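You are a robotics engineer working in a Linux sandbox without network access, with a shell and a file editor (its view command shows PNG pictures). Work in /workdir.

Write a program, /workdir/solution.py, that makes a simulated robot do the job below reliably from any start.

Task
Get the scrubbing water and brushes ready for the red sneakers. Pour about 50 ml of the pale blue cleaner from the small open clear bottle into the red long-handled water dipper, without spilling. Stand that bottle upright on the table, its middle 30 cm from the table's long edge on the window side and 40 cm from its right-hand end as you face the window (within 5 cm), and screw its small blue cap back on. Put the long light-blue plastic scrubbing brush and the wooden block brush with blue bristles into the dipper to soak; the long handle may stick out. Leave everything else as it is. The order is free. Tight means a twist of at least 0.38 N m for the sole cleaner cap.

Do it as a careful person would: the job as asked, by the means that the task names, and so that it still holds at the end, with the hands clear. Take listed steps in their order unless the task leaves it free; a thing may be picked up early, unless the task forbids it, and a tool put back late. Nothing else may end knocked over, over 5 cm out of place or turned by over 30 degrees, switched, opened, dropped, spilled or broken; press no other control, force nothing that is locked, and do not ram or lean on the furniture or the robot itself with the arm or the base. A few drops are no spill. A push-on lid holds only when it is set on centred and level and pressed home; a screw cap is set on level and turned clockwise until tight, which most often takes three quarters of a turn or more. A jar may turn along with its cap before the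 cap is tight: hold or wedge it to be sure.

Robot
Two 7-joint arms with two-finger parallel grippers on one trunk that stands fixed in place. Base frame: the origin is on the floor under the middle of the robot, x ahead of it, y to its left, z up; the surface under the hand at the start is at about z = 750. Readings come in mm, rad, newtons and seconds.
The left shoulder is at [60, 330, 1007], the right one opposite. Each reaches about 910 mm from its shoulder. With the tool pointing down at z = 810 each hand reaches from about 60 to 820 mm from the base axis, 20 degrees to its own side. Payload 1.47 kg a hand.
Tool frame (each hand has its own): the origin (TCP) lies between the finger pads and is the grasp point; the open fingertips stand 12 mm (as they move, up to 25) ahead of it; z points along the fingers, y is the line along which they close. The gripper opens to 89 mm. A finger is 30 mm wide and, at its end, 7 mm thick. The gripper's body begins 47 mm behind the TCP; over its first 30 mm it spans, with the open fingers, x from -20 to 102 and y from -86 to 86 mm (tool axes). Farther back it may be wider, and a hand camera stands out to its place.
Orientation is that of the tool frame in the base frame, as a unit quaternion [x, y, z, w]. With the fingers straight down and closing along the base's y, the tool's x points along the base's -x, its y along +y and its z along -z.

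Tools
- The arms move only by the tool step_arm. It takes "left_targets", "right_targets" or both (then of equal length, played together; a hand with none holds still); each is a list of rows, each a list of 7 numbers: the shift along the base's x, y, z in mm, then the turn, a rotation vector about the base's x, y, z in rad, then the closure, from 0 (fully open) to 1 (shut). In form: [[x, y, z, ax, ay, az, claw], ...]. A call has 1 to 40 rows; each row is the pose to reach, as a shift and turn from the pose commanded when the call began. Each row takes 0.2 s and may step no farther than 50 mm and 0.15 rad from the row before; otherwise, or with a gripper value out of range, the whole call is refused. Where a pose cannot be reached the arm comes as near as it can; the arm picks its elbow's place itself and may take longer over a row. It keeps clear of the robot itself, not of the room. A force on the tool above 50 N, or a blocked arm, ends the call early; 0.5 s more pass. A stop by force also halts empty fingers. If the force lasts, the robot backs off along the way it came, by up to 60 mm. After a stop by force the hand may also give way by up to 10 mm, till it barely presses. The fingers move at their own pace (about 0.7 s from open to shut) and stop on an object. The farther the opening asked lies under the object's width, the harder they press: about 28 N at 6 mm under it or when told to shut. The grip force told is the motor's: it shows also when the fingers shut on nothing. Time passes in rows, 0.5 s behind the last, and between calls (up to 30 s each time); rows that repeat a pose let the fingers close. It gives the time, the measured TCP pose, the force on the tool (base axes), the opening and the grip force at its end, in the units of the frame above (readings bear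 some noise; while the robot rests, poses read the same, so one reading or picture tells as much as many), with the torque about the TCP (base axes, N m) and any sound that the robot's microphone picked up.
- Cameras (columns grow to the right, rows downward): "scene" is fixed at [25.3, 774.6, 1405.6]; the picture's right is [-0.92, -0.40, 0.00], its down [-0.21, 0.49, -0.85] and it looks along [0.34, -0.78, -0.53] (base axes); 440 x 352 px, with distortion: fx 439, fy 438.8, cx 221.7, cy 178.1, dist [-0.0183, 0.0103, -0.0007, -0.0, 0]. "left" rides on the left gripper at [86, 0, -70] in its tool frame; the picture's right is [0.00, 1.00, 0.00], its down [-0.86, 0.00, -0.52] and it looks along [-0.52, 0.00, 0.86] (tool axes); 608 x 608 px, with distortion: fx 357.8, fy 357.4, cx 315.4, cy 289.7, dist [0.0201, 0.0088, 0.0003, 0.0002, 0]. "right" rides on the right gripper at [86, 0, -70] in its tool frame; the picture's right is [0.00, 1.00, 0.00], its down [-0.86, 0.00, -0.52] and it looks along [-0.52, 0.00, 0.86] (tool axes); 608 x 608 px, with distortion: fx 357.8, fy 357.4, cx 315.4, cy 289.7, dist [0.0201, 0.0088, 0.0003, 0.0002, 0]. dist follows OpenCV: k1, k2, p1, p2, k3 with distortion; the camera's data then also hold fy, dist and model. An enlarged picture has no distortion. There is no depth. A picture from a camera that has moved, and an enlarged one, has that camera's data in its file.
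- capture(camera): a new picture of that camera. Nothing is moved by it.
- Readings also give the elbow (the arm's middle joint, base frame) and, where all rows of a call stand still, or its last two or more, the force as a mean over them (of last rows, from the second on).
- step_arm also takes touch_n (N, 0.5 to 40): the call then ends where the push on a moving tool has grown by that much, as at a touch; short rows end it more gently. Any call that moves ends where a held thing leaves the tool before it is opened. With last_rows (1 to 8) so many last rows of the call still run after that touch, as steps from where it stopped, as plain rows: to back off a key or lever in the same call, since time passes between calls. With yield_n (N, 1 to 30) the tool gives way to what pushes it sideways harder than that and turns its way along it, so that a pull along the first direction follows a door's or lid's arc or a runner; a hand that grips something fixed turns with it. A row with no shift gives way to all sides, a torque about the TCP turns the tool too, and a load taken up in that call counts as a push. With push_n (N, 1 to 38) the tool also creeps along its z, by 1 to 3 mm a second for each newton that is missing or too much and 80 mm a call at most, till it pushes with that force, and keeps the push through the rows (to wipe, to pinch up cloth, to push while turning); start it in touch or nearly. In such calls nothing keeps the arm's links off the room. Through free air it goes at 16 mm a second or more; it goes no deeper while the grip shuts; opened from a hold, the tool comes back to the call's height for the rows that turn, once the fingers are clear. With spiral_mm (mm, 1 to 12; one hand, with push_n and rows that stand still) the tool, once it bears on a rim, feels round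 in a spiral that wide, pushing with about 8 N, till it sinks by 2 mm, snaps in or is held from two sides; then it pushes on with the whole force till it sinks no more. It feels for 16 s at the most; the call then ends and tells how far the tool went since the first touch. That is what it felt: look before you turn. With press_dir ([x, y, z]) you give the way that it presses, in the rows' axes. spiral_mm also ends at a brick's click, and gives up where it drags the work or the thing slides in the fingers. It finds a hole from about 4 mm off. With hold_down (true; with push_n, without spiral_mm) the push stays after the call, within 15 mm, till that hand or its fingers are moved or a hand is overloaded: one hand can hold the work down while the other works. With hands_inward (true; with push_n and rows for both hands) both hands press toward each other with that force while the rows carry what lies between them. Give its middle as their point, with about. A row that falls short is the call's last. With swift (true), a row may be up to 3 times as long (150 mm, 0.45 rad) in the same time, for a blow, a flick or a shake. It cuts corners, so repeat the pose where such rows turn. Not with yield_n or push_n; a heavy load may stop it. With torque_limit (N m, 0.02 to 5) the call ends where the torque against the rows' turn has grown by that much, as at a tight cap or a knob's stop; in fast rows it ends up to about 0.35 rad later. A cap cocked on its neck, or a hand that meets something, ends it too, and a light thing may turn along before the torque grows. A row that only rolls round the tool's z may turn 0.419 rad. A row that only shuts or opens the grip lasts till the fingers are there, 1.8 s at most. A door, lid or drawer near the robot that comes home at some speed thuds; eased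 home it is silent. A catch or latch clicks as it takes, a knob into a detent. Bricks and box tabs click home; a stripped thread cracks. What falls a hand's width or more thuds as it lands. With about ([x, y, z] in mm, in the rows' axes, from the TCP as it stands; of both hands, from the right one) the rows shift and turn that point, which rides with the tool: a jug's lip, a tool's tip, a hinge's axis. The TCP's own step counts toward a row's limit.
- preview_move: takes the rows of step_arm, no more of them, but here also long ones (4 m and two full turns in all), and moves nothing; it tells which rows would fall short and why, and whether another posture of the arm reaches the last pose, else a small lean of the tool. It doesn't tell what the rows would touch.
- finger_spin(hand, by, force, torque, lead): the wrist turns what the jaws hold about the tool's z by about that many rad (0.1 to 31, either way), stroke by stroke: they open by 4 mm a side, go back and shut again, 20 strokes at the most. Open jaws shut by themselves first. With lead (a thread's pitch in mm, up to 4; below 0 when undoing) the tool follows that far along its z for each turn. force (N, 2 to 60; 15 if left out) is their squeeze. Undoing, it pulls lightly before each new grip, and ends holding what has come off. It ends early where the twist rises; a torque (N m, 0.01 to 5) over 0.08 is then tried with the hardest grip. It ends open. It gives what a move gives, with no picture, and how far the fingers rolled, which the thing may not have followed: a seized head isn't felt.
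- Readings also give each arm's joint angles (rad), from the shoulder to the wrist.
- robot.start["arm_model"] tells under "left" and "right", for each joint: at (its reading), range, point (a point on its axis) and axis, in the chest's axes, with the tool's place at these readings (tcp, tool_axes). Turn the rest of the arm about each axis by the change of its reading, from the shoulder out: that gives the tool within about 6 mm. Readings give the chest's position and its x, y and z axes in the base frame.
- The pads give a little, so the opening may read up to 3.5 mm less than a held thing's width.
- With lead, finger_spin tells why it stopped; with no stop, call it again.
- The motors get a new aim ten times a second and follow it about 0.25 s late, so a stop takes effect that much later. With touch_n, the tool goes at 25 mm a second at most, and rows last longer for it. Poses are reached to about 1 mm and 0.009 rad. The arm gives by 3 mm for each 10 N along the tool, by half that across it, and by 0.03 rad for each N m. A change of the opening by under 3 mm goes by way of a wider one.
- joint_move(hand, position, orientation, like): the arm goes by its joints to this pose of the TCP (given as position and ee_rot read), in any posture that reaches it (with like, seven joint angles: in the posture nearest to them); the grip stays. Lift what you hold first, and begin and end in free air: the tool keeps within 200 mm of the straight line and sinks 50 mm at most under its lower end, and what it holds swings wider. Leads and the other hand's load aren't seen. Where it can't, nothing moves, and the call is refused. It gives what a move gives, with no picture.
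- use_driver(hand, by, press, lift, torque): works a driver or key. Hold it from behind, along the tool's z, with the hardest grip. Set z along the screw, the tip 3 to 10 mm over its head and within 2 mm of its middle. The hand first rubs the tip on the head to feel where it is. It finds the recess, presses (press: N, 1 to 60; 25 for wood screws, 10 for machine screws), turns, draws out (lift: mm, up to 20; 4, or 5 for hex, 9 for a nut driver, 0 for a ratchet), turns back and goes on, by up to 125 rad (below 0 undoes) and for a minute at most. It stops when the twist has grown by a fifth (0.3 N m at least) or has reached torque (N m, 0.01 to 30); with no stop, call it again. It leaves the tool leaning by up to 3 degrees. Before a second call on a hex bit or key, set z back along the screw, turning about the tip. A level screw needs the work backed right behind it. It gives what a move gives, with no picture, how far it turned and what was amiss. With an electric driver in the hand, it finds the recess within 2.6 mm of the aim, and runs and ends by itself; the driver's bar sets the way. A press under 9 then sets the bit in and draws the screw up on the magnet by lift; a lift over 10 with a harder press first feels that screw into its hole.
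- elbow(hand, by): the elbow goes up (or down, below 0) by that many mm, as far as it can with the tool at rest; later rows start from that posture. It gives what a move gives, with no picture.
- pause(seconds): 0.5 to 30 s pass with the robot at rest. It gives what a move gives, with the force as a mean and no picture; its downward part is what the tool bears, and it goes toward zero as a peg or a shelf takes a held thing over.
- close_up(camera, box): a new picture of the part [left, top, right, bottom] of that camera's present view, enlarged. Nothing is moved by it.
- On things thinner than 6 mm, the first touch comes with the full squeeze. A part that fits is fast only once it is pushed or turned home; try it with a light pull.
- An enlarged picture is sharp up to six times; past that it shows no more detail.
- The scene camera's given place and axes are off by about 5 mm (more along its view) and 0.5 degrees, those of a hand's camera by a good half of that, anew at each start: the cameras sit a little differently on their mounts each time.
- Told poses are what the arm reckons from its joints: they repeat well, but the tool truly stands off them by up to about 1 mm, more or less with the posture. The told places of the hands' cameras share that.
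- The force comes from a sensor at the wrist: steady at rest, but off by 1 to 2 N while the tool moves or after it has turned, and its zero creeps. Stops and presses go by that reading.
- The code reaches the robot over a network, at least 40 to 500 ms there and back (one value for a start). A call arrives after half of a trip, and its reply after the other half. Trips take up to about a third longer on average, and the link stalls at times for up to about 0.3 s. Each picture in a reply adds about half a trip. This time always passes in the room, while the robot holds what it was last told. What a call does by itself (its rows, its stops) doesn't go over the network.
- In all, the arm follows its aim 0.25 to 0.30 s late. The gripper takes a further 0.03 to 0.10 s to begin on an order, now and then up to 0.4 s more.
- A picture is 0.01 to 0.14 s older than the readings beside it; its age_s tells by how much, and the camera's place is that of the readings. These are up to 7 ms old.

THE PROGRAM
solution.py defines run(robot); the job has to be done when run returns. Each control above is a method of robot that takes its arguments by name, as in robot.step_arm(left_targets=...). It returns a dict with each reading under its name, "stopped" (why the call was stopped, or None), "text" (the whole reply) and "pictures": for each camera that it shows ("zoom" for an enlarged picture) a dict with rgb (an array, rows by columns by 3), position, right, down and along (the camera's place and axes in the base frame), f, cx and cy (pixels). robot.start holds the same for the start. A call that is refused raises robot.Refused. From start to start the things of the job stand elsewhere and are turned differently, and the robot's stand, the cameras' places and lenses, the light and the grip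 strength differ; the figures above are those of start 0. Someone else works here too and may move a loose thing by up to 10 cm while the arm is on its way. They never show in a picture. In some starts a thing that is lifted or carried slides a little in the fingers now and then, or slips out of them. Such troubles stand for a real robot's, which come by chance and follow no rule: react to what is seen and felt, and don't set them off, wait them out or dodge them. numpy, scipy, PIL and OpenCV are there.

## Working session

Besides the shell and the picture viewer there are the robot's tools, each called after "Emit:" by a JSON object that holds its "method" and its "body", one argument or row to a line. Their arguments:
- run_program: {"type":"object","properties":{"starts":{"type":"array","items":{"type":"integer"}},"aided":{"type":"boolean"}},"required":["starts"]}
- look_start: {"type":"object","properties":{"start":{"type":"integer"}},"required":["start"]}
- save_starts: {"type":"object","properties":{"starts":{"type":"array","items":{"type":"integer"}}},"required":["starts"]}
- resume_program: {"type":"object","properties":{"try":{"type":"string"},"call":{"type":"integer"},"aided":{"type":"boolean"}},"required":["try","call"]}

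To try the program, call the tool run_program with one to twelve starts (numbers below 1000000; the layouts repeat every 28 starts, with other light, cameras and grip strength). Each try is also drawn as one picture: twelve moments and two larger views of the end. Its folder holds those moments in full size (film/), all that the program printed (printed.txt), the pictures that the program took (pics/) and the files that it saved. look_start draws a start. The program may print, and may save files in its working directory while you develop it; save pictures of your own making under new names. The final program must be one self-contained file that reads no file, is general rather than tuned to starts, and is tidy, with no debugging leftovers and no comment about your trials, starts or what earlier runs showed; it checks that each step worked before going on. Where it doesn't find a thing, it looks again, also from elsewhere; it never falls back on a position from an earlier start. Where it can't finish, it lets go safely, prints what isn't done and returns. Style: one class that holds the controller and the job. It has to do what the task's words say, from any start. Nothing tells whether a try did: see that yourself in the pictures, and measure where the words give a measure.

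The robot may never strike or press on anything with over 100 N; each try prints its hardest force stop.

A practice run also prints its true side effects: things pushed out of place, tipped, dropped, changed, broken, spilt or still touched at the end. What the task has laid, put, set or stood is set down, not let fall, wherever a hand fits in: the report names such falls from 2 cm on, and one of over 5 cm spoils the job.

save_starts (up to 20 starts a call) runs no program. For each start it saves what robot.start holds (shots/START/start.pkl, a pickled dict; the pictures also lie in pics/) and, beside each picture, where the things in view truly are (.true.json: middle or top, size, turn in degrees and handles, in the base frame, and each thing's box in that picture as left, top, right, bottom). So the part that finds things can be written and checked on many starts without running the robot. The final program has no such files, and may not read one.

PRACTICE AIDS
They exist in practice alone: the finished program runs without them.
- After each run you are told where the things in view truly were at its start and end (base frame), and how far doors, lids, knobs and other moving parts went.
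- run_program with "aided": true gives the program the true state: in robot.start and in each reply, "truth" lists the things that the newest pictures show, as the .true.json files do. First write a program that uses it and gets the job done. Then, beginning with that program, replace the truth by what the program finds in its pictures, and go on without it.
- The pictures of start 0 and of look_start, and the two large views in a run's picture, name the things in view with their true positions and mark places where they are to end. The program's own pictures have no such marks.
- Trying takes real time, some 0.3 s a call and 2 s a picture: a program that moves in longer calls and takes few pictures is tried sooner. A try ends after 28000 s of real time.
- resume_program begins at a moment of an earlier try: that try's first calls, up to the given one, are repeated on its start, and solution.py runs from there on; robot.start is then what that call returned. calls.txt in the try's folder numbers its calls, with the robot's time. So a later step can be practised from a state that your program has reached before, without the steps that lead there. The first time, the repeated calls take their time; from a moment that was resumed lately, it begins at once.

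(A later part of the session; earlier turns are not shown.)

Emit:
{"method": "run_program", "body": {
  "starts": [100,101,102,103,104,105,106,107,108,109,110,111]
}}

```text
start 100: the program ran to its end; ended at 277 s after 166 calls; force stops 0; side effects: none; picture: runs/024_start100/film.png
truly, at the start (base frame, mm): sole cleaner bottle middle [666.0, -106.0, 808.0], turned -53.0 degrees; red water dipper middle [318.0, -41.0, 812.0], turned -125.0 degrees; right table top top [556.0, -380.0, 750.0], turned -90.0 degrees; blue scrubbing brush middle [339.0, 197.0, 765.0], turned -111.0 degrees; blue-bristled block brush middle [245.0, 120.0, 771.0], turned -90.0 degrees; soap pump middle [449.0, 102.0, 912.0], slid to -0.0 (shut 0.0, open 10.0); pump top middle [448.0, 106.0, 823.0], turned -90.0 degrees; white spray cap middle [539.0, 68.0, 867.0], turned -102.0 degrees; white cleaner spray button middle [542.0, 111.0, 856.0], slid to -0.0 (shut 0.0, open 4.0); clear spray cap middle [542.0, 111.0, 848.0], turned -90.0 degrees; soap pump bottle middle [448.0, 106.0, 813.0], turned -90.0 degrees; sole cleaner cap middle [470.0, -230.0, 757.0], turned -90.0 degrees; phone middle [346.0, -352.0, 755.0], turned -95.0 degrees; waterproofing spray can middle [539.0, 68.0, 805.0], turned -102.0 degrees; white cleaner spray middle [542.0, 111.0, 798.0], turned -90.0 degrees
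truly, at the end (base frame, mm): sole cleaner bottle middle [606.0, -218.0, 808.0], turned -72.0 degrees; red water dipper middle [319.0, -41.0, 812.0], turned -125.0 degrees; right table top top [556.0, -380.0, 750.0], turned -90.0 degrees; blue scrubbing brush middle [326.0, 37.0, 868.0], turned 129.0 degrees; blue-bristled block brush middle [366.0, 35.0, 817.0], turned 154.0 degrees; soap pump middle [449.0, 102.0, 912.0], slid to -0.0 (shut 0.0, open 10.0); pump top middle [448.0, 106.0, 823.0], turned -90.0 degrees; glass jar middle [615.0, -415.0, 836.0], turned -90.0 degrees; sole cleaner cap middle [606.0, -218.0, 862.0], turned 118.0 degrees; small spray bottle trigger middle [789.0, -521.0, 930.0], turned to -0.0 degrees (shut 0.0, open 20.0); white spray cap middle [539.0, 68.0, 867.0], turned -102.0 degrees; soap pump bottle middle [448.0, 106.0, 813.0], turned -90.0 degrees; white cleaner spray button middle [542.0, 111.0, 856.0], slid to -0.0 (shut 0.0, open 4.0); clear spray cap middle [542.0, 111.0, 848.0], turned -90.0 degrees; waterproofing spray can middle [539.0, 68.0, 805.0], turned -102.0 degrees; white cleaner spray middle [542.0, 111.0, 798.0], turned -90.0 degrees
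truly, parts that move: soap pump slides from 0 (shut) to 10 (open) mm: -0 at the start, -0 to -0 on the way, -0 at the end; white cleaner spray button slides from 0 (shut) to 4 (open) mm: -0 at the start, -0 to -0 on the way, -0 at the end; small spray bottle trigger turns from 0 (shut) to 20 (open) degrees: -0 at the start, -0 to -0 on the way, -0 at the end
Poured about 48 ml of the cleaner.
The cap is tight after 353 degrees.
The block brush is in the dipper.
The long brush is in the dipper.
The job is done.

start 101: the program ran to its end; ended at 306 s after 168 calls; force stops 0; side effects: none; picture: runs/024_start101/film.png
truly, at the start (base frame, mm): sole cleaner bottle middle [556.0, -159.0, 808.0], turned 41.0 degrees; red water dipper middle [318.0, -41.0, 812.0], turned -125.0 degrees; right table top top [556.0, -380.0, 750.0], turned -90.0 degrees; blue scrubbing brush middle [339.0, 197.0, 765.0], turned -111.0 degrees; blue-bristled block brush middle [245.0, 120.0, 771.0], turned -90.0 degrees; soap pump middle [449.0, 102.0, 912.0], slid to -0.0 (shut 0.0, open 10.0); pump top middle [448.0, 106.0, 823.0], turned -90.0 degrees; white spray cap middle [539.0, 68.0, 867.0], turned -102.0 degrees; white cleaner spray button middle [542.0, 111.0, 856.0], slid to -0.0 (shut 0.0, open 4.0); clear spray cap middle [542.0, 111.0, 848.0], turned -90.0 degrees; soap pump bottle middle [448.0, 106.0, 813.0], turned -90.0 degrees; waterproofing spray can middle [539.0, 68.0, 805.0], turned -102.0 degrees; white cleaner spray middle [542.0, 111.0, 798.0], turned -90.0 degrees; right red sneaker middle [485.0, 353.0, 801.0], turned -41.0 degrees
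truly, at the end (base frame, mm): sole cleaner bottle middle [611.0, -215.0, 808.0], turned 16.0 degrees; red water dipper middle [320.0, -41.0, 812.0], turned -124.0 degrees; right table top top [556.0, -380.0, 750.0], turned -90.0 degrees; blue scrubbing brush middle [320.0, 42.0, 871.0], turned 118.0 degrees; blue-bristled block brush middle [369.0, 29.0, 820.0], turned 138.0 degrees; soap pump middle [449.0, 102.0, 912.0], slid to -0.0 (shut 0.0, open 10.0); pump top middle [448.0, 106.0, 823.0], turned -90.0 degrees; glass jar middle [615.0, -415.0, 836.0], turned -90.0 degrees; small spray bottle trigger middle [789.0, -521.0, 930.0], turned to -0.0 degrees (shut 0.0, open 20.0); sole cleaner cap middle [611.0, -215.0, 862.0], turned 135.0 degrees; white spray cap middle [539.0, 68.0, 867.0], turned -102.0 degrees; soap pump bottle middle [448.0, 106.0, 813.0], turned -90.0 degrees; white cleaner spray button middle [542.0, 111.0, 856.0], slid to -0.0 (shut 0.0, open 4.0); clear spray cap middle [542.0, 111.0, 848.0], turned -90.0 degrees; waterproofing spray can middle [539.0, 68.0, 805.0], turned -102.0 degrees; white cleaner spray middle [542.0, 111.0, 798.0], turned -90.0 degrees
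truly, parts that move: soap pump slides from 0 (shut) to 10 (open) mm: -0 at the start, -0 to -0 on the way, -0 at the end; white cleaner spray button slides from 0 (shut) to 4 (open) mm: -0 at the start, -0 to -0 on the way, -0 at the end; small spray bottle trigger turns from 0 (shut) to 20 (open) degrees: -0 at the start, -0 to -0 on the way, -0 at the end
Poured about 49 ml of the cleaner.
The cap is tight after 353 degrees.
The block brush is in the dipper.
The long brush is in the dipper.
The job is done.

start 102: the program ran to its end; ended at 285 s after 166 calls; force stops 0; side effects: none; picture: runs/024_start102/film.png
truly, at the start (base frame, mm): sole cleaner bottle middle [700.0, -157.0, 808.0], turned -10.0 degrees; red water dipper middle [368.0, -41.0, 812.0], turned -125.0 degrees; right table top top [606.0, -380.0, 750.0], turned -90.0 degrees; blue scrubbing brush middle [389.0, 197.0, 765.0], turned -111.0 degrees; blue-bristled block brush middle [295.0, 120.0, 771.0], turned -90.0 degrees; soap pump middle [499.0, 102.0, 912.0], slid to -0.0 (shut 0.0, open 10.0); pump top middle [498.0, 106.0, 823.0], turned -90.0 degrees; sole cleaner cap middle [520.0, -230.0, 757.0], turned -90.0 degrees; phone middle [396.0, -352.0, 755.0], turned -95.0 degrees; white spray cap middle [589.0, 68.0, 867.0], turned -102.0 degrees; white cleaner spray button middle [592.0, 111.0, 856.0], slid to -0.0 (shut 0.0, open 4.0); soap pump bottle middle [498.0, 106.0, 813.0], turned -90.0 degrees; clear spray cap middle [592.0, 111.0, 848.0], turned -90.0 degrees
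truly, at the end (base frame, mm): sole cleaner bottle middle [667.0, -216.0, 808.0], turned -13.0 degrees; red water dipper middle [368.0, -41.0, 812.0], turned -125.0 degrees; right table top top [606.0, -380.0, 750.0], turned -90.0 degrees; blue scrubbing brush middle [365.0, 33.0, 871.0], turned 130.0 degrees; blue-bristled block brush middle [417.0, 29.0, 820.0], turned 150.0 degrees; soap pump middle [499.0, 102.0, 912.0], slid to -0.0 (shut 0.0, open 10.0); pump top middle [498.0, 106.0, 823.0], turned -90.0 degrees; glass jar middle [665.0, -415.0, 836.0], turned -90.0 degrees; small spray bottle trigger middle [839.0, -521.0, 930.0], turned to -0.0 degrees (shut 0.0, open 20.0); sole cleaner cap middle [667.0, -216.0, 862.0], turned -164.0 degrees; white spray cap middle [589.0, 68.0, 867.0], turned -102.0 degrees; soap pump bottle middle [498.0, 106.0, 813.0], turned -90.0 degrees; white cleaner spray button middle [592.0, 111.0, 856.0], slid to -0.0 (shut 0.0, open 4.0); clear spray cap middle [592.0, 111.0, 848.0], turned -90.0 degrees; waterproofing spray can middle [589.0, 68.0, 805.0], turned -102.0 degrees; white cleaner spray middle [592.0, 111.0, 798.0], turned -90.0 degrees
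truly, parts that move: soap pump slides from 0 (shut) to 10 (open) mm: -0 at the start, -0 to -0 on the way, -0 at the end; white cleaner spray button slides from 0 (shut) to 4 (open) mm: -0 at the start, -0 to -0 on the way, -0 at the end; small spray bottle trigger turns from 0 (shut) to 20 (open) degrees: -0 at the start, -0 to -0 on the way, -0 at the end
Poured about 51 ml of the cleaner.
The cap is tight after 353 degrees.
The block brush is in the dipper.
The long brush is in the dipper.
The job is done.

start 103: the program ran to its end; ended at 401 s after 203 calls; force stops 0; side effects: none; picture: runs/024_start103/film.png
truly, at the start (base frame, mm): sole cleaner bottle middle [582.0, -157.0, 808.0], turned -43.0 degrees; red water dipper middle [318.0, -41.0, 812.0], turned -125.0 degrees; right table top top [556.0, -380.0, 750.0], turned -90.0 degrees; blue scrubbing brush middle [339.0, 197.0, 765.0], turned -111.0 degrees; blue-bristled block brush middle [245.0, 120.0, 771.0], turned -90.0 degrees; soap pump middle [449.0, 102.0, 912.0], slid to -0.0 (shut 0.0, open 10.0); pump top middle [448.0, 106.0, 823.0], turned -90.0 degrees; white spray cap middle [539.0, 68.0, 867.0], turned -102.0 degrees; white cleaner spray button middle [542.0, 111.0, 856.0], slid to -0.0 (shut 0.0, open 4.0); clear spray cap middle [542.0, 111.0, 848.0], turned -90.0 degrees; soap pump bottle middle [448.0, 106.0, 813.0], turned -90.0 degrees; phone middle [346.0, -352.0, 755.0], turned -95.0 degrees; sole cleaner cap middle [470.0, -230.0, 757.0], turned -90.0 degrees; waterproofing spray can middle [539.0, 68.0, 805.0], turned -102.0 degrees; white cleaner spray middle [542.0, 111.0, 798.0], turned -90.0 degrees
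truly, at the end (base frame, mm): sole cleaner bottle middle [612.0, -217.0, 808.0], turned -68.0 degrees; red water dipper middle [319.0, -40.0, 812.0], turned -125.0 degrees; right table top top [556.0, -380.0, 750.0], turned -90.0 degrees; blue scrubbing brush middle [326.0, 37.0, 868.0], turned 129.0 degrees; blue-bristled block brush middle [370.0, 35.0, 817.0], turned 147.0 degrees; soap pump middle [449.0, 102.0, 912.0], slid to -0.0 (shut 0.0, open 10.0); pump top middle [448.0, 106.0, 823.0], turned -90.0 degrees; glass jar middle [610.0, -422.0, 836.0], turned -82.0 degrees; small spray bottle trigger middle [789.0, -521.0, 930.0], turned to -0.0 degrees (shut 0.0, open 20.0); sole cleaner cap middle [612.0, -217.0, 862.0], turned 136.0 degrees; white spray cap middle [539.0, 68.0, 867.0], turned -102.0 degrees; soap pump bottle middle [448.0, 106.0, 813.0], turned -90.0 degrees; white cleaner spray button middle [542.0, 111.0, 856.0], slid to -0.0 (shut 0.0, open 4.0); clear spray cap middle [542.0, 111.0, 848.0], turned -90.0 degrees; waterproofing spray can middle [539.0, 68.0, 805.0], turned -102.0 degrees; white cleaner spray middle [542.0, 111.0, 798.0], turned -90.0 degrees
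truly, parts that move: soap pump slides from 0 (shut) to 10 (open) mm: -0 at the start, -0 to -0 on the way, -0 at the end; white cleaner spray button slides from 0 (shut) to 4 (open) mm: -0 at the start, -0 to -0 on the way, -0 at the end; small spray bottle trigger turns from 0 (shut) to 20 (open) degrees: -0 at the start, -0 to -0 on the way, -0 at the end
Mishap: the bottle slipped out of the right hand.
Poured about 49 ml of the cleaner.
The cap is tight after 353 degrees.
The block brush is in the dipper.
The long brush is in the dipper.
The job is done.

start 104: the program ran to its end; ended at 287 s after 161 calls; force stops 0; side effects: none; picture: runs/024_start104/film.png
truly, at the start (base frame, mm): sole cleaner bottle middle [657.0, -139.0, 808.0], turned 108.0 degrees; red water dipper middle [318.0, -41.0, 812.0], turned -125.0 degrees; right table top top [556.0, -380.0, 750.0], turned -90.0 degrees; blue scrubbing brush middle [339.0, 197.0, 765.0], turned -111.0 degrees; blue-bristled block brush middle [245.0, 120.0, 771.0], turned -90.0 degrees; soap pump middle [449.0, 102.0, 912.0], slid to -0.0 (shut 0.0, open 10.0); pump top middle [448.0, 106.0, 823.0], turned -90.0 degrees; white spray cap middle [539.0, 68.0, 867.0], turned -102.0 degrees; white cleaner spray button middle [542.0, 111.0, 856.0], slid to -0.0 (shut 0.0, open 4.0); clear spray cap middle [542.0, 111.0, 848.0], turned -90.0 degrees; soap pump bottle middle [448.0, 106.0, 813.0], turned -90.0 degrees; waterproofing spray can middle [539.0, 68.0, 805.0], turned -102.0 degrees; sole cleaner cap middle [470.0, -230.0, 757.0], turned -90.0 degrees; white cleaner spray middle [542.0, 111.0, 798.0], turned -90.0 degrees; phone middle [346.0, -352.0, 755.0], turned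 -95.0 degrees; glass jar middle [615.0, -415.0, 836.0], turned -90.0 degrees
truly, at the end (base frame, mm): sole cleaner bottle middle [603.0, -215.0, 808.0], turned 109.0 degrees; red water dipper middle [318.0, -41.0, 812.0], turned -125.0 degrees; right table top top [556.0, -380.0, 750.0], turned -90.0 degrees; blue scrubbing brush middle [326.0, 37.0, 867.0], turned 129.0 degrees; blue-bristled block brush middle [371.0, 36.0, 817.0], turned 145.0 degrees; soap pump middle [449.0, 102.0, 912.0], slid to -0.0 (shut 0.0, open 10.0); pump top middle [448.0, 106.0, 823.0], turned -90.0 degrees; glass jar middle [615.0, -415.0, 836.0], turned -90.0 degrees; sole cleaner cap middle [603.0, -215.0, 862.0], turned 118.0 degrees; small spray bottle trigger middle [789.0, -521.0, 930.0], turned to -0.0 degrees (shut 0.0, open 20.0); white spray cap middle [539.0, 68.0, 867.0], turned -102.0 degrees; soap pump bottle middle [448.0, 106.0, 813.0], turned -90.0 degrees; white cleaner spray button middle [542.0, 111.0, 856.0], slid to -0.0 (shut 0.0, open 4.0); clear spray cap middle [542.0, 111.0, 848.0], turned -90.0 degrees; waterproofing spray can middle [539.0, 68.0, 805.0], turned -102.0 degrees; white cleaner spray middle [542.0, 111.0, 798.0], turned -90.0 degrees
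truly, parts that move: soap pump slides from 0 (shut) to 10 (open) mm: -0 at the start, -0 to -0 on the way, -0 at the end; white cleaner spray button slides from 0 (shut) to 4 (open) mm: -0 at the start, -0 to -0 on the way, -0 at the end; small spray bottle trigger turns from 0 (shut) to 20 (open) degrees: -0 at the start, -0 to -0 on the way, -0 at the end
Poured about 47 ml of the cleaner.
The cap is tight after 353 degrees.
The block brush is in the dipper.
The long brush is in the dipper.
The job is done.

start 105: the program ran to its end; ended at 489 s after 294 calls; force stops 0; side effects: none; picture: runs/024_start105/film.png
truly, at the start (base frame, mm): sole cleaner bottle middle [557.0, -54.0, 808.0], turned 68.0 degrees; red water dipper middle [318.0, 9.0, 812.0], turned -125.0 degrees; right table top top [556.0, -330.0, 750.0], turned -90.0 degrees; blue scrubbing brush middle [339.0, 247.0, 765.0], turned -111.0 degrees; blue-bristled block brush middle [245.0, 170.0, 771.0], turned -90.0 degrees; soap pump middle [449.0, 152.0, 912.0], slid to -0.0 (shut 0.0, open 10.0); pump top middle [448.0, 156.0, 823.0], turned -90.0 degrees; white spray cap middle [539.0, 118.0, 867.0], turned -102.0 degrees; white cleaner spray button middle [542.0, 161.0, 856.0], slid to -0.0 (shut 0.0, open 4.0); clear spray cap middle [542.0, 161.0, 848.0], turned -90.0 degrees; soap pump bottle middle [448.0, 156.0, 813.0], turned -90.0 degrees; waterproofing spray can middle [539.0, 118.0, 805.0], turned -102.0 degrees; sole cleaner cap middle [470.0, -180.0, 757.0], turned -90.0 degrees; white cleaner spray middle [542.0, 161.0, 798.0], turned -90.0 degrees; right red sneaker middle [485.0, 403.0, 801.0], turned -41.0 degrees; phone middle [346.0,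 -302.0, 755.0], turned -95.0 degrees
truly, at the end (base frame, mm): sole cleaner bottle middle [612.0, -166.0, 808.0], turned 48.0 degrees; red water dipper middle [320.0, 10.0, 812.0], turned -125.0 degrees; right table top top [556.0, -330.0, 750.0], turned -90.0 degrees; blue scrubbing brush middle [323.0, 82.0, 868.0], turned 140.0 degrees; blue-bristled block brush middle [369.0, 87.0, 817.0], turned 154.0 degrees; soap pump middle [449.0, 152.0, 912.0], slid to -0.0 (shut 0.0, open 10.0); pump top middle [448.0, 156.0, 823.0], turned -90.0 degrees; glass jar middle [615.0, -365.0, 836.0], turned -90.0 degrees; small spray bottle trigger middle [789.0, -471.0, 930.0], turned to -0.0 degrees (shut 0.0, open 20.0); sole cleaner cap middle [612.0, -166.0, 862.0], turned 136.0 degrees; white spray cap middle [539.0, 118.0, 867.0], turned -102.0 degrees; soap pump bottle middle [448.0, 156.0, 813.0], turned -90.0 degrees; white cleaner spray button middle [542.0, 161.0, 856.0], slid to -0.0 (shut 0.0, open 4.0); clear spray cap middle [542.0, 161.0, 848.0], turned -90.0 degrees; waterproofing spray can middle [539.0, 118.0, 805.0], turned -102.0 degrees; white cleaner spray middle [542.0, 161.0, 798.0], turned -90.0 degrees
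truly, parts that move: soap pump slides from 0 (shut) to 10 (open) mm: -0 at the start, -0 to -0 on the way, -0 at the end; white cleaner spray button slides from 0 (shut) to 4 (open) mm: -0 at the start, -0 to -0 on the way, -0 at the end; small spray bottle trigger turns from 0 (shut) to 20 (open) degrees: -0 at the start, -0 to -0 on the way, -0 at the end
Poured about 60 ml of the cleaner.
The cap is tight after 353 degrees.
Mishap: the dipper is not where it was.
Mishap: the dipper is not where it was.
The block brush is in the dipper.
Mishap: the dipper is not where it was.
The long brush is in the dipper.
The job is done.

start 106: the program ran to its end; ended at 254 s after 164 calls; force stops 0; side effects: none; picture: runs/024_start106/film.png
truly, at the start (base frame, mm): sole cleaner bottle middle [655.0, -203.0, 808.0], turned 7.0 degrees; red water dipper middle [368.0, -91.0, 812.0], turned -125.0 degrees; right table top top [606.0, -430.0, 750.0], turned -90.0 degrees; blue scrubbing brush middle [389.0, 147.0, 765.0], turned -111.0 degrees; blue-bristled block brush middle [295.0, 70.0, 771.0], turned -90.0 degrees; soap pump middle [499.0, 52.0, 912.0], slid to -0.0 (shut 0.0, open 10.0); pump top middle [498.0, 56.0, 823.0], turned -90.0 degrees; white spray cap middle [589.0, 18.0, 867.0], turned -102.0 degrees; soap pump bottle middle [498.0, 56.0, 813.0], turned -90.0 degrees; white cleaner spray button middle [592.0, 61.0, 856.0], slid to -0.0 (shut 0.0, open 4.0); clear spray cap middle [592.0, 61.0, 848.0], turned -90.0 degrees; waterproofing spray can middle [589.0, 18.0, 805.0], turned -102.0 degrees; white cleaner spray middle [592.0, 61.0, 798.0], turned -90.0 degrees; right red sneaker middle [535.0, 303.0, 801.0],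 turned -41.0 degrees; phone middle [396.0, -402.0, 755.0], turned -95.0 degrees; sole cleaner cap middle [520.0, -280.0, 757.0], turned -90.0 degrees
truly, at the end (base frame, mm): sole cleaner bottle middle [651.0, -262.0, 808.0], turned -5.0 degrees; red water dipper middle [369.0, -91.0, 812.0], turned -125.0 degrees; right table top top [606.0, -430.0, 750.0], turned -90.0 degrees; blue scrubbing brush middle [362.0, -25.0, 872.0], turned 137.0 degrees; blue-bristled block brush middle [416.0, -20.0, 818.0], turned 151.0 degrees; soap pump middle [499.0, 52.0, 912.0], slid to -0.0 (shut 0.0, open 10.0); pump top middle [498.0, 56.0, 823.0], turned -90.0 degrees; glass jar middle [665.0, -465.0, 836.0], turned -90.0 degrees; sole cleaner cap middle [651.0, -262.0, 862.0], turned 113.0 degrees; small spray bottle trigger middle [839.0, -571.0, 930.0], turned to -0.0 degrees (shut 0.0, open 20.0); white spray cap middle [589.0, 18.0, 867.0], turned -102.0 degrees; soap pump bottle middle [498.0, 56.0, 813.0], turned -90.0 degrees; white cleaner spray button middle [592.0, 61.0, 856.0], slid to -0.0 (shut 0.0, open 4.0); clear spray cap middle [592.0, 61.0, 848.0], turned -90.0 degrees; waterproofing spray can middle [589.0, 18.0, 805.0], turned -102.0 degrees; white cleaner spray middle [592.0, 61.0, 798.0], turned -90.0 degrees
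truly, parts that move: soap pump slides from 0 (shut) to 10 (open) mm: -0 at the start, -0 to -0 on the way, -0 at the end; white cleaner spray button slides from 0 (shut) to 4 (open) mm: -0 at the start, -0 to -0 on the way, -0 at the end; small spray bottle trigger turns from 0 (shut) to 20 (open) degrees: -0 at the start, -0 to -0 on the way, -0 at the end
Poured about 50 ml of the cleaner.
The cap is tight after 353 degrees.
The block brush is in the dipper.
The long brush is in the dipper.
The job is done.

start 107: the program ran to its end; ended at 287 s after 166 calls; force stops 0; side effects: none; picture: runs/024_start107/film.png
truly, at the start (base frame, mm): sole cleaner bottle middle [628.0, -191.0, 808.0], turned 23.0 degrees; red water dipper middle [318.0, -91.0, 812.0], turned -125.0 degrees; right table top top [556.0, -430.0, 750.0], turned -90.0 degrees; blue scrubbing brush middle [339.0, 147.0, 765.0], turned -111.0 degrees; blue-bristled block brush middle [245.0, 70.0, 771.0], turned -90.0 degrees; soap pump middle [449.0, 52.0, 912.0], slid to -0.0 (shut 0.0, open 10.0); pump top middle [448.0, 56.0, 823.0], turned -90.0 degrees; white spray cap middle [539.0, 18.0, 867.0], turned -102.0 degrees; white cleaner spray button middle [542.0, 61.0, 856.0], slid to -0.0 (shut 0.0, open 4.0); clear spray cap middle [542.0, 61.0, 848.0], turned -90.0 degrees; soap pump bottle middle [448.0, 56.0, 813.0], turned -90.0 degrees; sole cleaner cap middle [470.0, -280.0, 757.0], turned -90.0 degrees; phone middle [346.0, -402.0, 755.0], turned -95.0 degrees; waterproofing spray can middle [539.0, 18.0, 805.0], turned -102.0 degrees; white cleaner spray middle [542.0, 61.0, 798.0], turned -90.0 degrees; right red sneaker middle [485.0, 303.0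, 801.0], turned -41.0 degrees
truly, at the end (base frame, mm): sole cleaner bottle middle [609.0, -268.0, 808.0], turned 21.0 degrees; red water dipper middle [319.0, -91.0, 812.0], turned -125.0 degrees; right table top top [556.0, -430.0, 750.0], turned -90.0 degrees; blue scrubbing brush middle [311.0, -26.0, 873.0], turned 138.0 degrees; blue-bristled block brush middle [368.0, -20.0, 819.0], turned 149.0 degrees; soap pump middle [449.0, 52.0, 912.0], slid to -0.0 (shut 0.0, open 10.0); pump top middle [448.0, 56.0, 823.0], turned -90.0 degrees; glass jar middle [615.0, -465.0, 836.0], turned -90.0 degrees; small spray bottle trigger middle [789.0, -571.0, 930.0], turned to -0.0 degrees (shut 0.0, open 20.0); sole cleaner cap middle [609.0, -268.0, 862.0], turned 132.0 degrees; white spray cap middle [539.0, 18.0, 867.0], turned -102.0 degrees; soap pump bottle middle [448.0, 56.0, 813.0], turned -90.0 degrees; white cleaner spray button middle [542.0, 61.0, 856.0], slid to -0.0 (shut 0.0, open 4.0); clear spray cap middle [542.0, 61.0, 848.0], turned -90.0 degrees; waterproofing spray can middle [539.0, 18.0, 805.0], turned -102.0 degrees; white cleaner spray middle [542.0, 61.0, 798.0], turned -90.0 degrees
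truly, parts that move: soap pump slides from 0 (shut) to 10 (open) mm: -0 at the start, -0 to -0 on the way, -0 at the end; white cleaner spray button slides from 0 (shut) to 4 (open) mm: -0 at the start, -0 to -0 on the way, -0 at the end; small spray bottle trigger turns from 0 (shut) to 20 (open) degrees: -0 at the start, -0 to -0 on the way, -0 at the end
Poured about 50 ml of the cleaner.
The cap is tight after 352 degrees.
The block brush is in the dipper.
The long brush is in the dipper.
The job is done.

start 108: the program ran to its end; ended at 257 s after 175 calls; force stops 0; side effects: none; picture: runs/024_start108/film.png
truly, at the start (base frame, mm): sole cleaner bottle middle [678.0, -140.0, 808.0], turned -25.0 degrees; red water dipper middle [318.0, -41.0, 812.0], turned -125.0 degrees; right table top top [556.0, -380.0, 750.0], turned -90.0 degrees; blue scrubbing brush middle [339.0, 197.0, 765.0], turned -111.0 degrees; blue-bristled block brush middle [245.0, 120.0, 771.0], turned -90.0 degrees; soap pump middle [449.0, 102.0, 912.0], slid to -0.0 (shut 0.0, open 10.0); pump top middle [448.0, 106.0, 823.0], turned -90.0 degrees; white spray cap middle [539.0, 68.0, 867.0], turned -102.0 degrees; white cleaner spray button middle [542.0, 111.0, 856.0], slid to -0.0 (shut 0.0, open 4.0); clear spray cap middle [542.0, 111.0, 848.0], turned -90.0 degrees; soap pump bottle middle [448.0, 106.0, 813.0], turned -90.0 degrees; waterproofing spray can middle [539.0, 68.0, 805.0], turned -102.0 degrees; white cleaner spray middle [542.0, 111.0, 798.0], turned -90.0 degrees; right red sneaker middle [485.0, 353.0, 801.0], turned -41.0 degrees; sole cleaner cap middle [470.0, -230.0, 757.0], turned -90.0 degrees; phone middle [346.0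, -352.0, 755.0], turned -95.0 degrees
truly, at the end (base frame, mm): sole cleaner bottle middle [613.0, -220.0, 808.0], turned -35.0 degrees; red water dipper middle [318.0, -41.0, 812.0], turned -125.0 degrees; right table top top [556.0, -380.0, 750.0], turned -90.0 degrees; blue scrubbing brush middle [322.0, 48.0, 874.0], turned 107.0 degrees; blue-bristled block brush middle [372.0, 24.0, 819.0], turned 124.0 degrees; soap pump middle [449.0, 102.0, 912.0], slid to -0.0 (shut 0.0, open 10.0); pump top middle [448.0, 106.0, 823.0], turned -90.0 degrees; glass jar middle [615.0, -415.0, 836.0], turned -90.0 degrees; small spray bottle trigger middle [789.0, -521.0, 930.0], turned to -0.0 degrees (shut 0.0, open 20.0); sole cleaner cap middle [613.0, -220.0, 862.0], turned 134.0 degrees; white spray cap middle [539.0, 68.0, 867.0], turned -102.0 degrees; soap pump bottle middle [448.0, 106.0, 813.0], turned -90.0 degrees; white cleaner spray button middle [542.0, 111.0, 856.0], slid to -0.0 (shut 0.0, open 4.0); clear spray cap middle [542.0, 111.0, 848.0], turned -90.0 degrees; waterproofing spray can middle [539.0, 68.0, 805.0], turned -102.0 degrees; white cleaner spray middle [542.0, 111.0, 798.0], turned -90.0 degrees
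truly, parts that move: soap pump slides from 0 (shut) to 10 (open) mm: -0 at the start, -0 to -0 on the way, -0 at the end; white cleaner spray button slides from 0 (shut) to 4 (open) mm: -0 at the start, -0 to -0 on the way, -0 at the end; small spray bottle trigger turns from 0 (shut) to 20 (open) degrees: -0 at the start, -0 to -0 on the way, -0 at the end
Poured about 50 ml of the cleaner.
The cap is tight after 353 degrees.
The block brush is in the dipper.
The long brush is in the dipper.
The job is done.

start 109: the program ran to its end; ended at 275 s after 164 calls; force stops 0; side effects: none; picture: runs/024_start109/film.png
truly, at the start (base frame, mm): sole cleaner bottle middle [667.0, -150.0, 808.0], turned 74.0 degrees; red water dipper middle [418.0, -41.0, 812.0], turned -125.0 degrees; right table top top [656.0, -380.0, 750.0], turned -90.0 degrees; blue scrubbing brush middle [439.0, 197.0, 765.0], turned -111.0 degrees; blue-bristled block brush middle [345.0, 120.0, 771.0], turned -90.0 degrees; soap pump middle [549.0, 102.0, 912.0], slid to -0.0 (shut 0.0, open 10.0); pump top middle [548.0, 106.0, 823.0], turned -90.0 degrees; soap pump bottle middle [548.0, 106.0, 813.0], turned -90.0 degrees; white spray cap middle [639.0, 68.0, 867.0], turned -102.0 degrees; white cleaner spray button middle [642.0, 111.0, 856.0], slid to -0.0 (shut 0.0, open 4.0); clear spray cap middle [642.0, 111.0, 848.0], turned -90.0 degrees; right red sneaker middle [585.0, 353.0, 801.0], turned -41.0 degrees; waterproofing spray can middle [639.0, 68.0, 805.0], turned -102.0 degrees; white cleaner spray middle [642.0, 111.0, 798.0], turned -90.0 degrees
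truly, at the end (base frame, mm): sole cleaner bottle middle [693.0, -223.0, 808.0], turned 58.0 degrees; red water dipper middle [418.0, -41.0, 812.0], turned -125.0 degrees; right table top top [656.0, -380.0, 750.0], turned -90.0 degrees; blue scrubbing brush middle [423.0, 44.0, 871.0], turned 110.0 degrees; blue-bristled block brush middle [467.0, 29.0, 821.0], turned 147.0 degrees; soap pump middle [549.0, 102.0, 912.0], slid to -0.0 (shut 0.0, open 10.0); pump top middle [548.0, 106.0, 823.0], turned -90.0 degrees; glass jar middle [715.0, -415.0, 836.0], turned -90.0 degrees; sole cleaner cap middle [693.0, -223.0, 862.0], turned 122.0 degrees; small spray bottle trigger middle [889.0, -521.0, 930.0], turned to -0.0 degrees (shut 0.0, open 20.0); white spray cap middle [639.0, 68.0, 867.0], turned -102.0 degrees; soap pump bottle middle [548.0, 106.0, 813.0], turned -90.0 degrees; white cleaner spray button middle [642.0, 111.0, 856.0], slid to -0.0 (shut 0.0, open 4.0); clear spray cap middle [642.0, 111.0, 848.0], turned -90.0 degrees; waterproofing spray can middle [639.0, 68.0, 805.0], turned -102.0 degrees; white cleaner spray middle [642.0, 111.0, 798.0], turned -90.0 degrees
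truly, parts that move: soap pump slides from 0 (shut) to 10 (open) mm: -0 at the start, -0 to -0 on the way, -0 at the end; white cleaner spray button slides from 0 (shut) to 4 (open) mm: -0 at the start, -0 to -0 on the way, -0 at the end; small spray bottle trigger turns from 0 (shut) to 20 (open) degrees: -0 at the start, -0 to -0 on the way, -0 at the end
Poured about 50 ml of the cleaner.
The cap is tight after 354 degrees.
The block brush is in the dipper.
The long brush is in the dipper.
The job is done.

start 110: the program ran to its end; ended at 263 s after 168 calls; force stops 0; side effects: none; picture: runs/024_start110/film.png
truly, at the start (base frame, mm): sole cleaner bottle middle [671.0, -139.0, 808.0], turned -96.0 degrees; red water dipper middle [318.0, -41.0, 812.0], turned -125.0 degrees; right table top top [556.0, -380.0, 750.0], turned -90.0 degrees; blue scrubbing brush middle [339.0, 197.0, 765.0], turned -111.0 degrees; blue-bristled block brush middle [245.0, 120.0, 771.0], turned -90.0 degrees; soap pump middle [449.0, 102.0, 912.0], slid to -0.0 (shut 0.0, open 10.0); pump top middle [448.0, 106.0, 823.0], turned -90.0 degrees; white spray cap middle [539.0, 68.0, 867.0], turned -102.0 degrees; white cleaner spray button middle [542.0, 111.0, 856.0], slid to -0.0 (shut 0.0, open 4.0); clear spray cap middle [542.0, 111.0, 848.0], turned -90.0 degrees; soap pump bottle middle [448.0, 106.0, 813.0], turned -90.0 degrees; waterproofing spray can middle [539.0, 68.0, 805.0], turned -102.0 degrees; white cleaner spray middle [542.0, 111.0, 798.0], turned -90.0 degrees; right red sneaker middle [485.0, 354.0, 801.0], turned -41.0 degrees
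truly, at the end (base frame, mm): sole cleaner bottle middle [606.0, -219.0, 808.0], turned -110.0 degrees; red water dipper middle [318.0, -41.0, 812.0], turned -125.0 degrees; right table top top [556.0, -380.0, 750.0], turned -90.0 degrees; blue scrubbing brush middle [311.0, 30.0, 873.0], turned 132.0 degrees; blue-bristled block brush middle [367.0, 29.0, 819.0], turned 149.0 degrees; soap pump middle [449.0, 102.0, 912.0], slid to -0.0 (shut 0.0, open 10.0); pump top middle [448.0, 106.0, 823.0], turned -90.0 degrees; glass jar middle [615.0, -415.0, 836.0], turned -90.0 degrees; small spray bottle trigger middle [790.0, -521.0, 930.0], turned to -0.0 degrees (shut 0.0, open 20.0); sole cleaner cap middle [606.0, -219.0, 862.0], turned 133.0 degrees; white spray cap middle [539.0, 68.0, 867.0], turned -102.0 degrees; soap pump bottle middle [448.0, 106.0, 813.0], turned -90.0 degrees; white cleaner spray button middle [542.0, 111.0, 856.0], slid to -0.0 (shut 0.0, open 4.0); clear spray cap middle [542.0, 111.0, 848.0], turned -90.0 degrees; waterproofing spray can middle [539.0, 68.0, 805.0], turned -102.0 degrees; white cleaner spray middle [542.0, 111.0, 798.0], turned -90.0 degrees
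truly, parts that move: soap pump slides from 0 (shut) to 10 (open) mm: -0 at the start, -0 to -0 on the way, -0 at the end; white cleaner spray button slides from 0 (shut) to 4 (open) mm: -0 at the start, -0 to -0 on the way, -0 at the end; small spray bottle trigger turns from 0 (shut) to 20 (open) degrees: -0 at the start, -0 to -0 on the way, -0 at the end
Poured about 47 ml of the cleaner.
The cap is tight after 354 degrees.
The block brush is in the dipper.
The long brush is in the dipper.
The job is done.

start 111: the program ran to its end; ended at 332 s after 164 calls; force stops 0; side effects: none; picture: runs/024_start111/film.png
truly, at the start (base frame, mm): sole cleaner bottle middle [542.0, -132.0, 808.0], turned 7.0 degrees; red water dipper middle [318.0, -41.0, 812.0], turned -125.0 degrees; right table top top [556.0, -380.0, 750.0], turned -90.0 degrees; blue scrubbing brush middle [339.0, 197.0, 765.0], turned -111.0 degrees; blue-bristled block brush middle [245.0, 120.0, 771.0], turned -90.0 degrees; soap pump middle [449.0, 102.0, 912.0], slid to -0.0 (shut 0.0, open 10.0); pump top middle [448.0, 106.0, 823.0], turned -90.0 degrees; white spray cap middle [539.0, 68.0, 867.0], turned -102.0 degrees; white cleaner spray button middle [542.0, 111.0, 856.0], slid to -0.0 (shut 0.0, open 4.0); clear spray cap middle [542.0, 111.0, 848.0], turned -90.0 degrees; soap pump bottle middle [448.0, 106.0, 813.0], turned -90.0 degrees; waterproofing spray can middle [539.0, 68.0, 805.0], turned -102.0 degrees; white cleaner spray middle [542.0, 111.0, 798.0], turned -90.0 degrees; sole cleaner cap middle [470.0, -230.0, 757.0], turned -90.0 degrees; phone middle [346.0, -352.0, 755.0], turned -95.0 degrees; right red sneaker middle [485.0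, 353.0, 801.0], turned -41.0 degrees
truly, at the end (base frame, mm): sole cleaner bottle middle [610.0, -222.0, 808.0], turned -22.0 degrees; red water dipper middle [318.0, -41.0, 812.0], turned -125.0 degrees; right table top top [556.0, -380.0, 750.0], turned -90.0 degrees; blue scrubbing brush middle [310.0, 34.0, 875.0], turned 128.0 degrees; blue-bristled block brush middle [367.0, 28.0, 819.0], turned 145.0 degrees; soap pump middle [449.0, 102.0, 912.0], slid to -0.0 (shut 0.0, open 10.0); pump top middle [448.0, 106.0, 823.0], turned -90.0 degrees; glass jar middle [615.0, -415.0, 836.0], turned -90.0 degrees; small spray bottle trigger middle [789.0, -521.0, 930.0], turned to -0.0 degrees (shut 0.0, open 20.0); sole cleaner cap middle [610.0, -222.0, 862.0], turned 117.0 degrees; white spray cap middle [539.0, 68.0, 867.0], turned -102.0 degrees; soap pump bottle middle [448.0, 106.0, 813.0], turned -90.0 degrees; white cleaner spray button middle [542.0, 111.0, 856.0], slid to -0.0 (shut 0.0, open 4.0); clear spray cap middle [542.0, 111.0, 848.0], turned -90.0 degrees; waterproofing spray can middle [539.0, 68.0, 805.0], turned -102.0 degrees; white cleaner spray middle [542.0, 111.0, 798.0], turned -90.0 degrees
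truly, parts that move: soap pump slides from 0 (shut) to 10 (open) mm: -0 at the start, -0 to -0 on the way, -0 at the end; white cleaner spray button slides from 0 (shut) to 4 (open) mm: -0 at the start, -0 to -0 on the way, -0 at the end; small spray bottle trigger turns from 0 (shut) to 20 (open) degrees: -0 at the start, -0 to -0 on the way, -0 at the end
Poured about 48 ml of the cleaner.
The cap is tight after 354 degrees.
The block brush is in the dipper.
The long brush is in the dipper.
The job is done.
```

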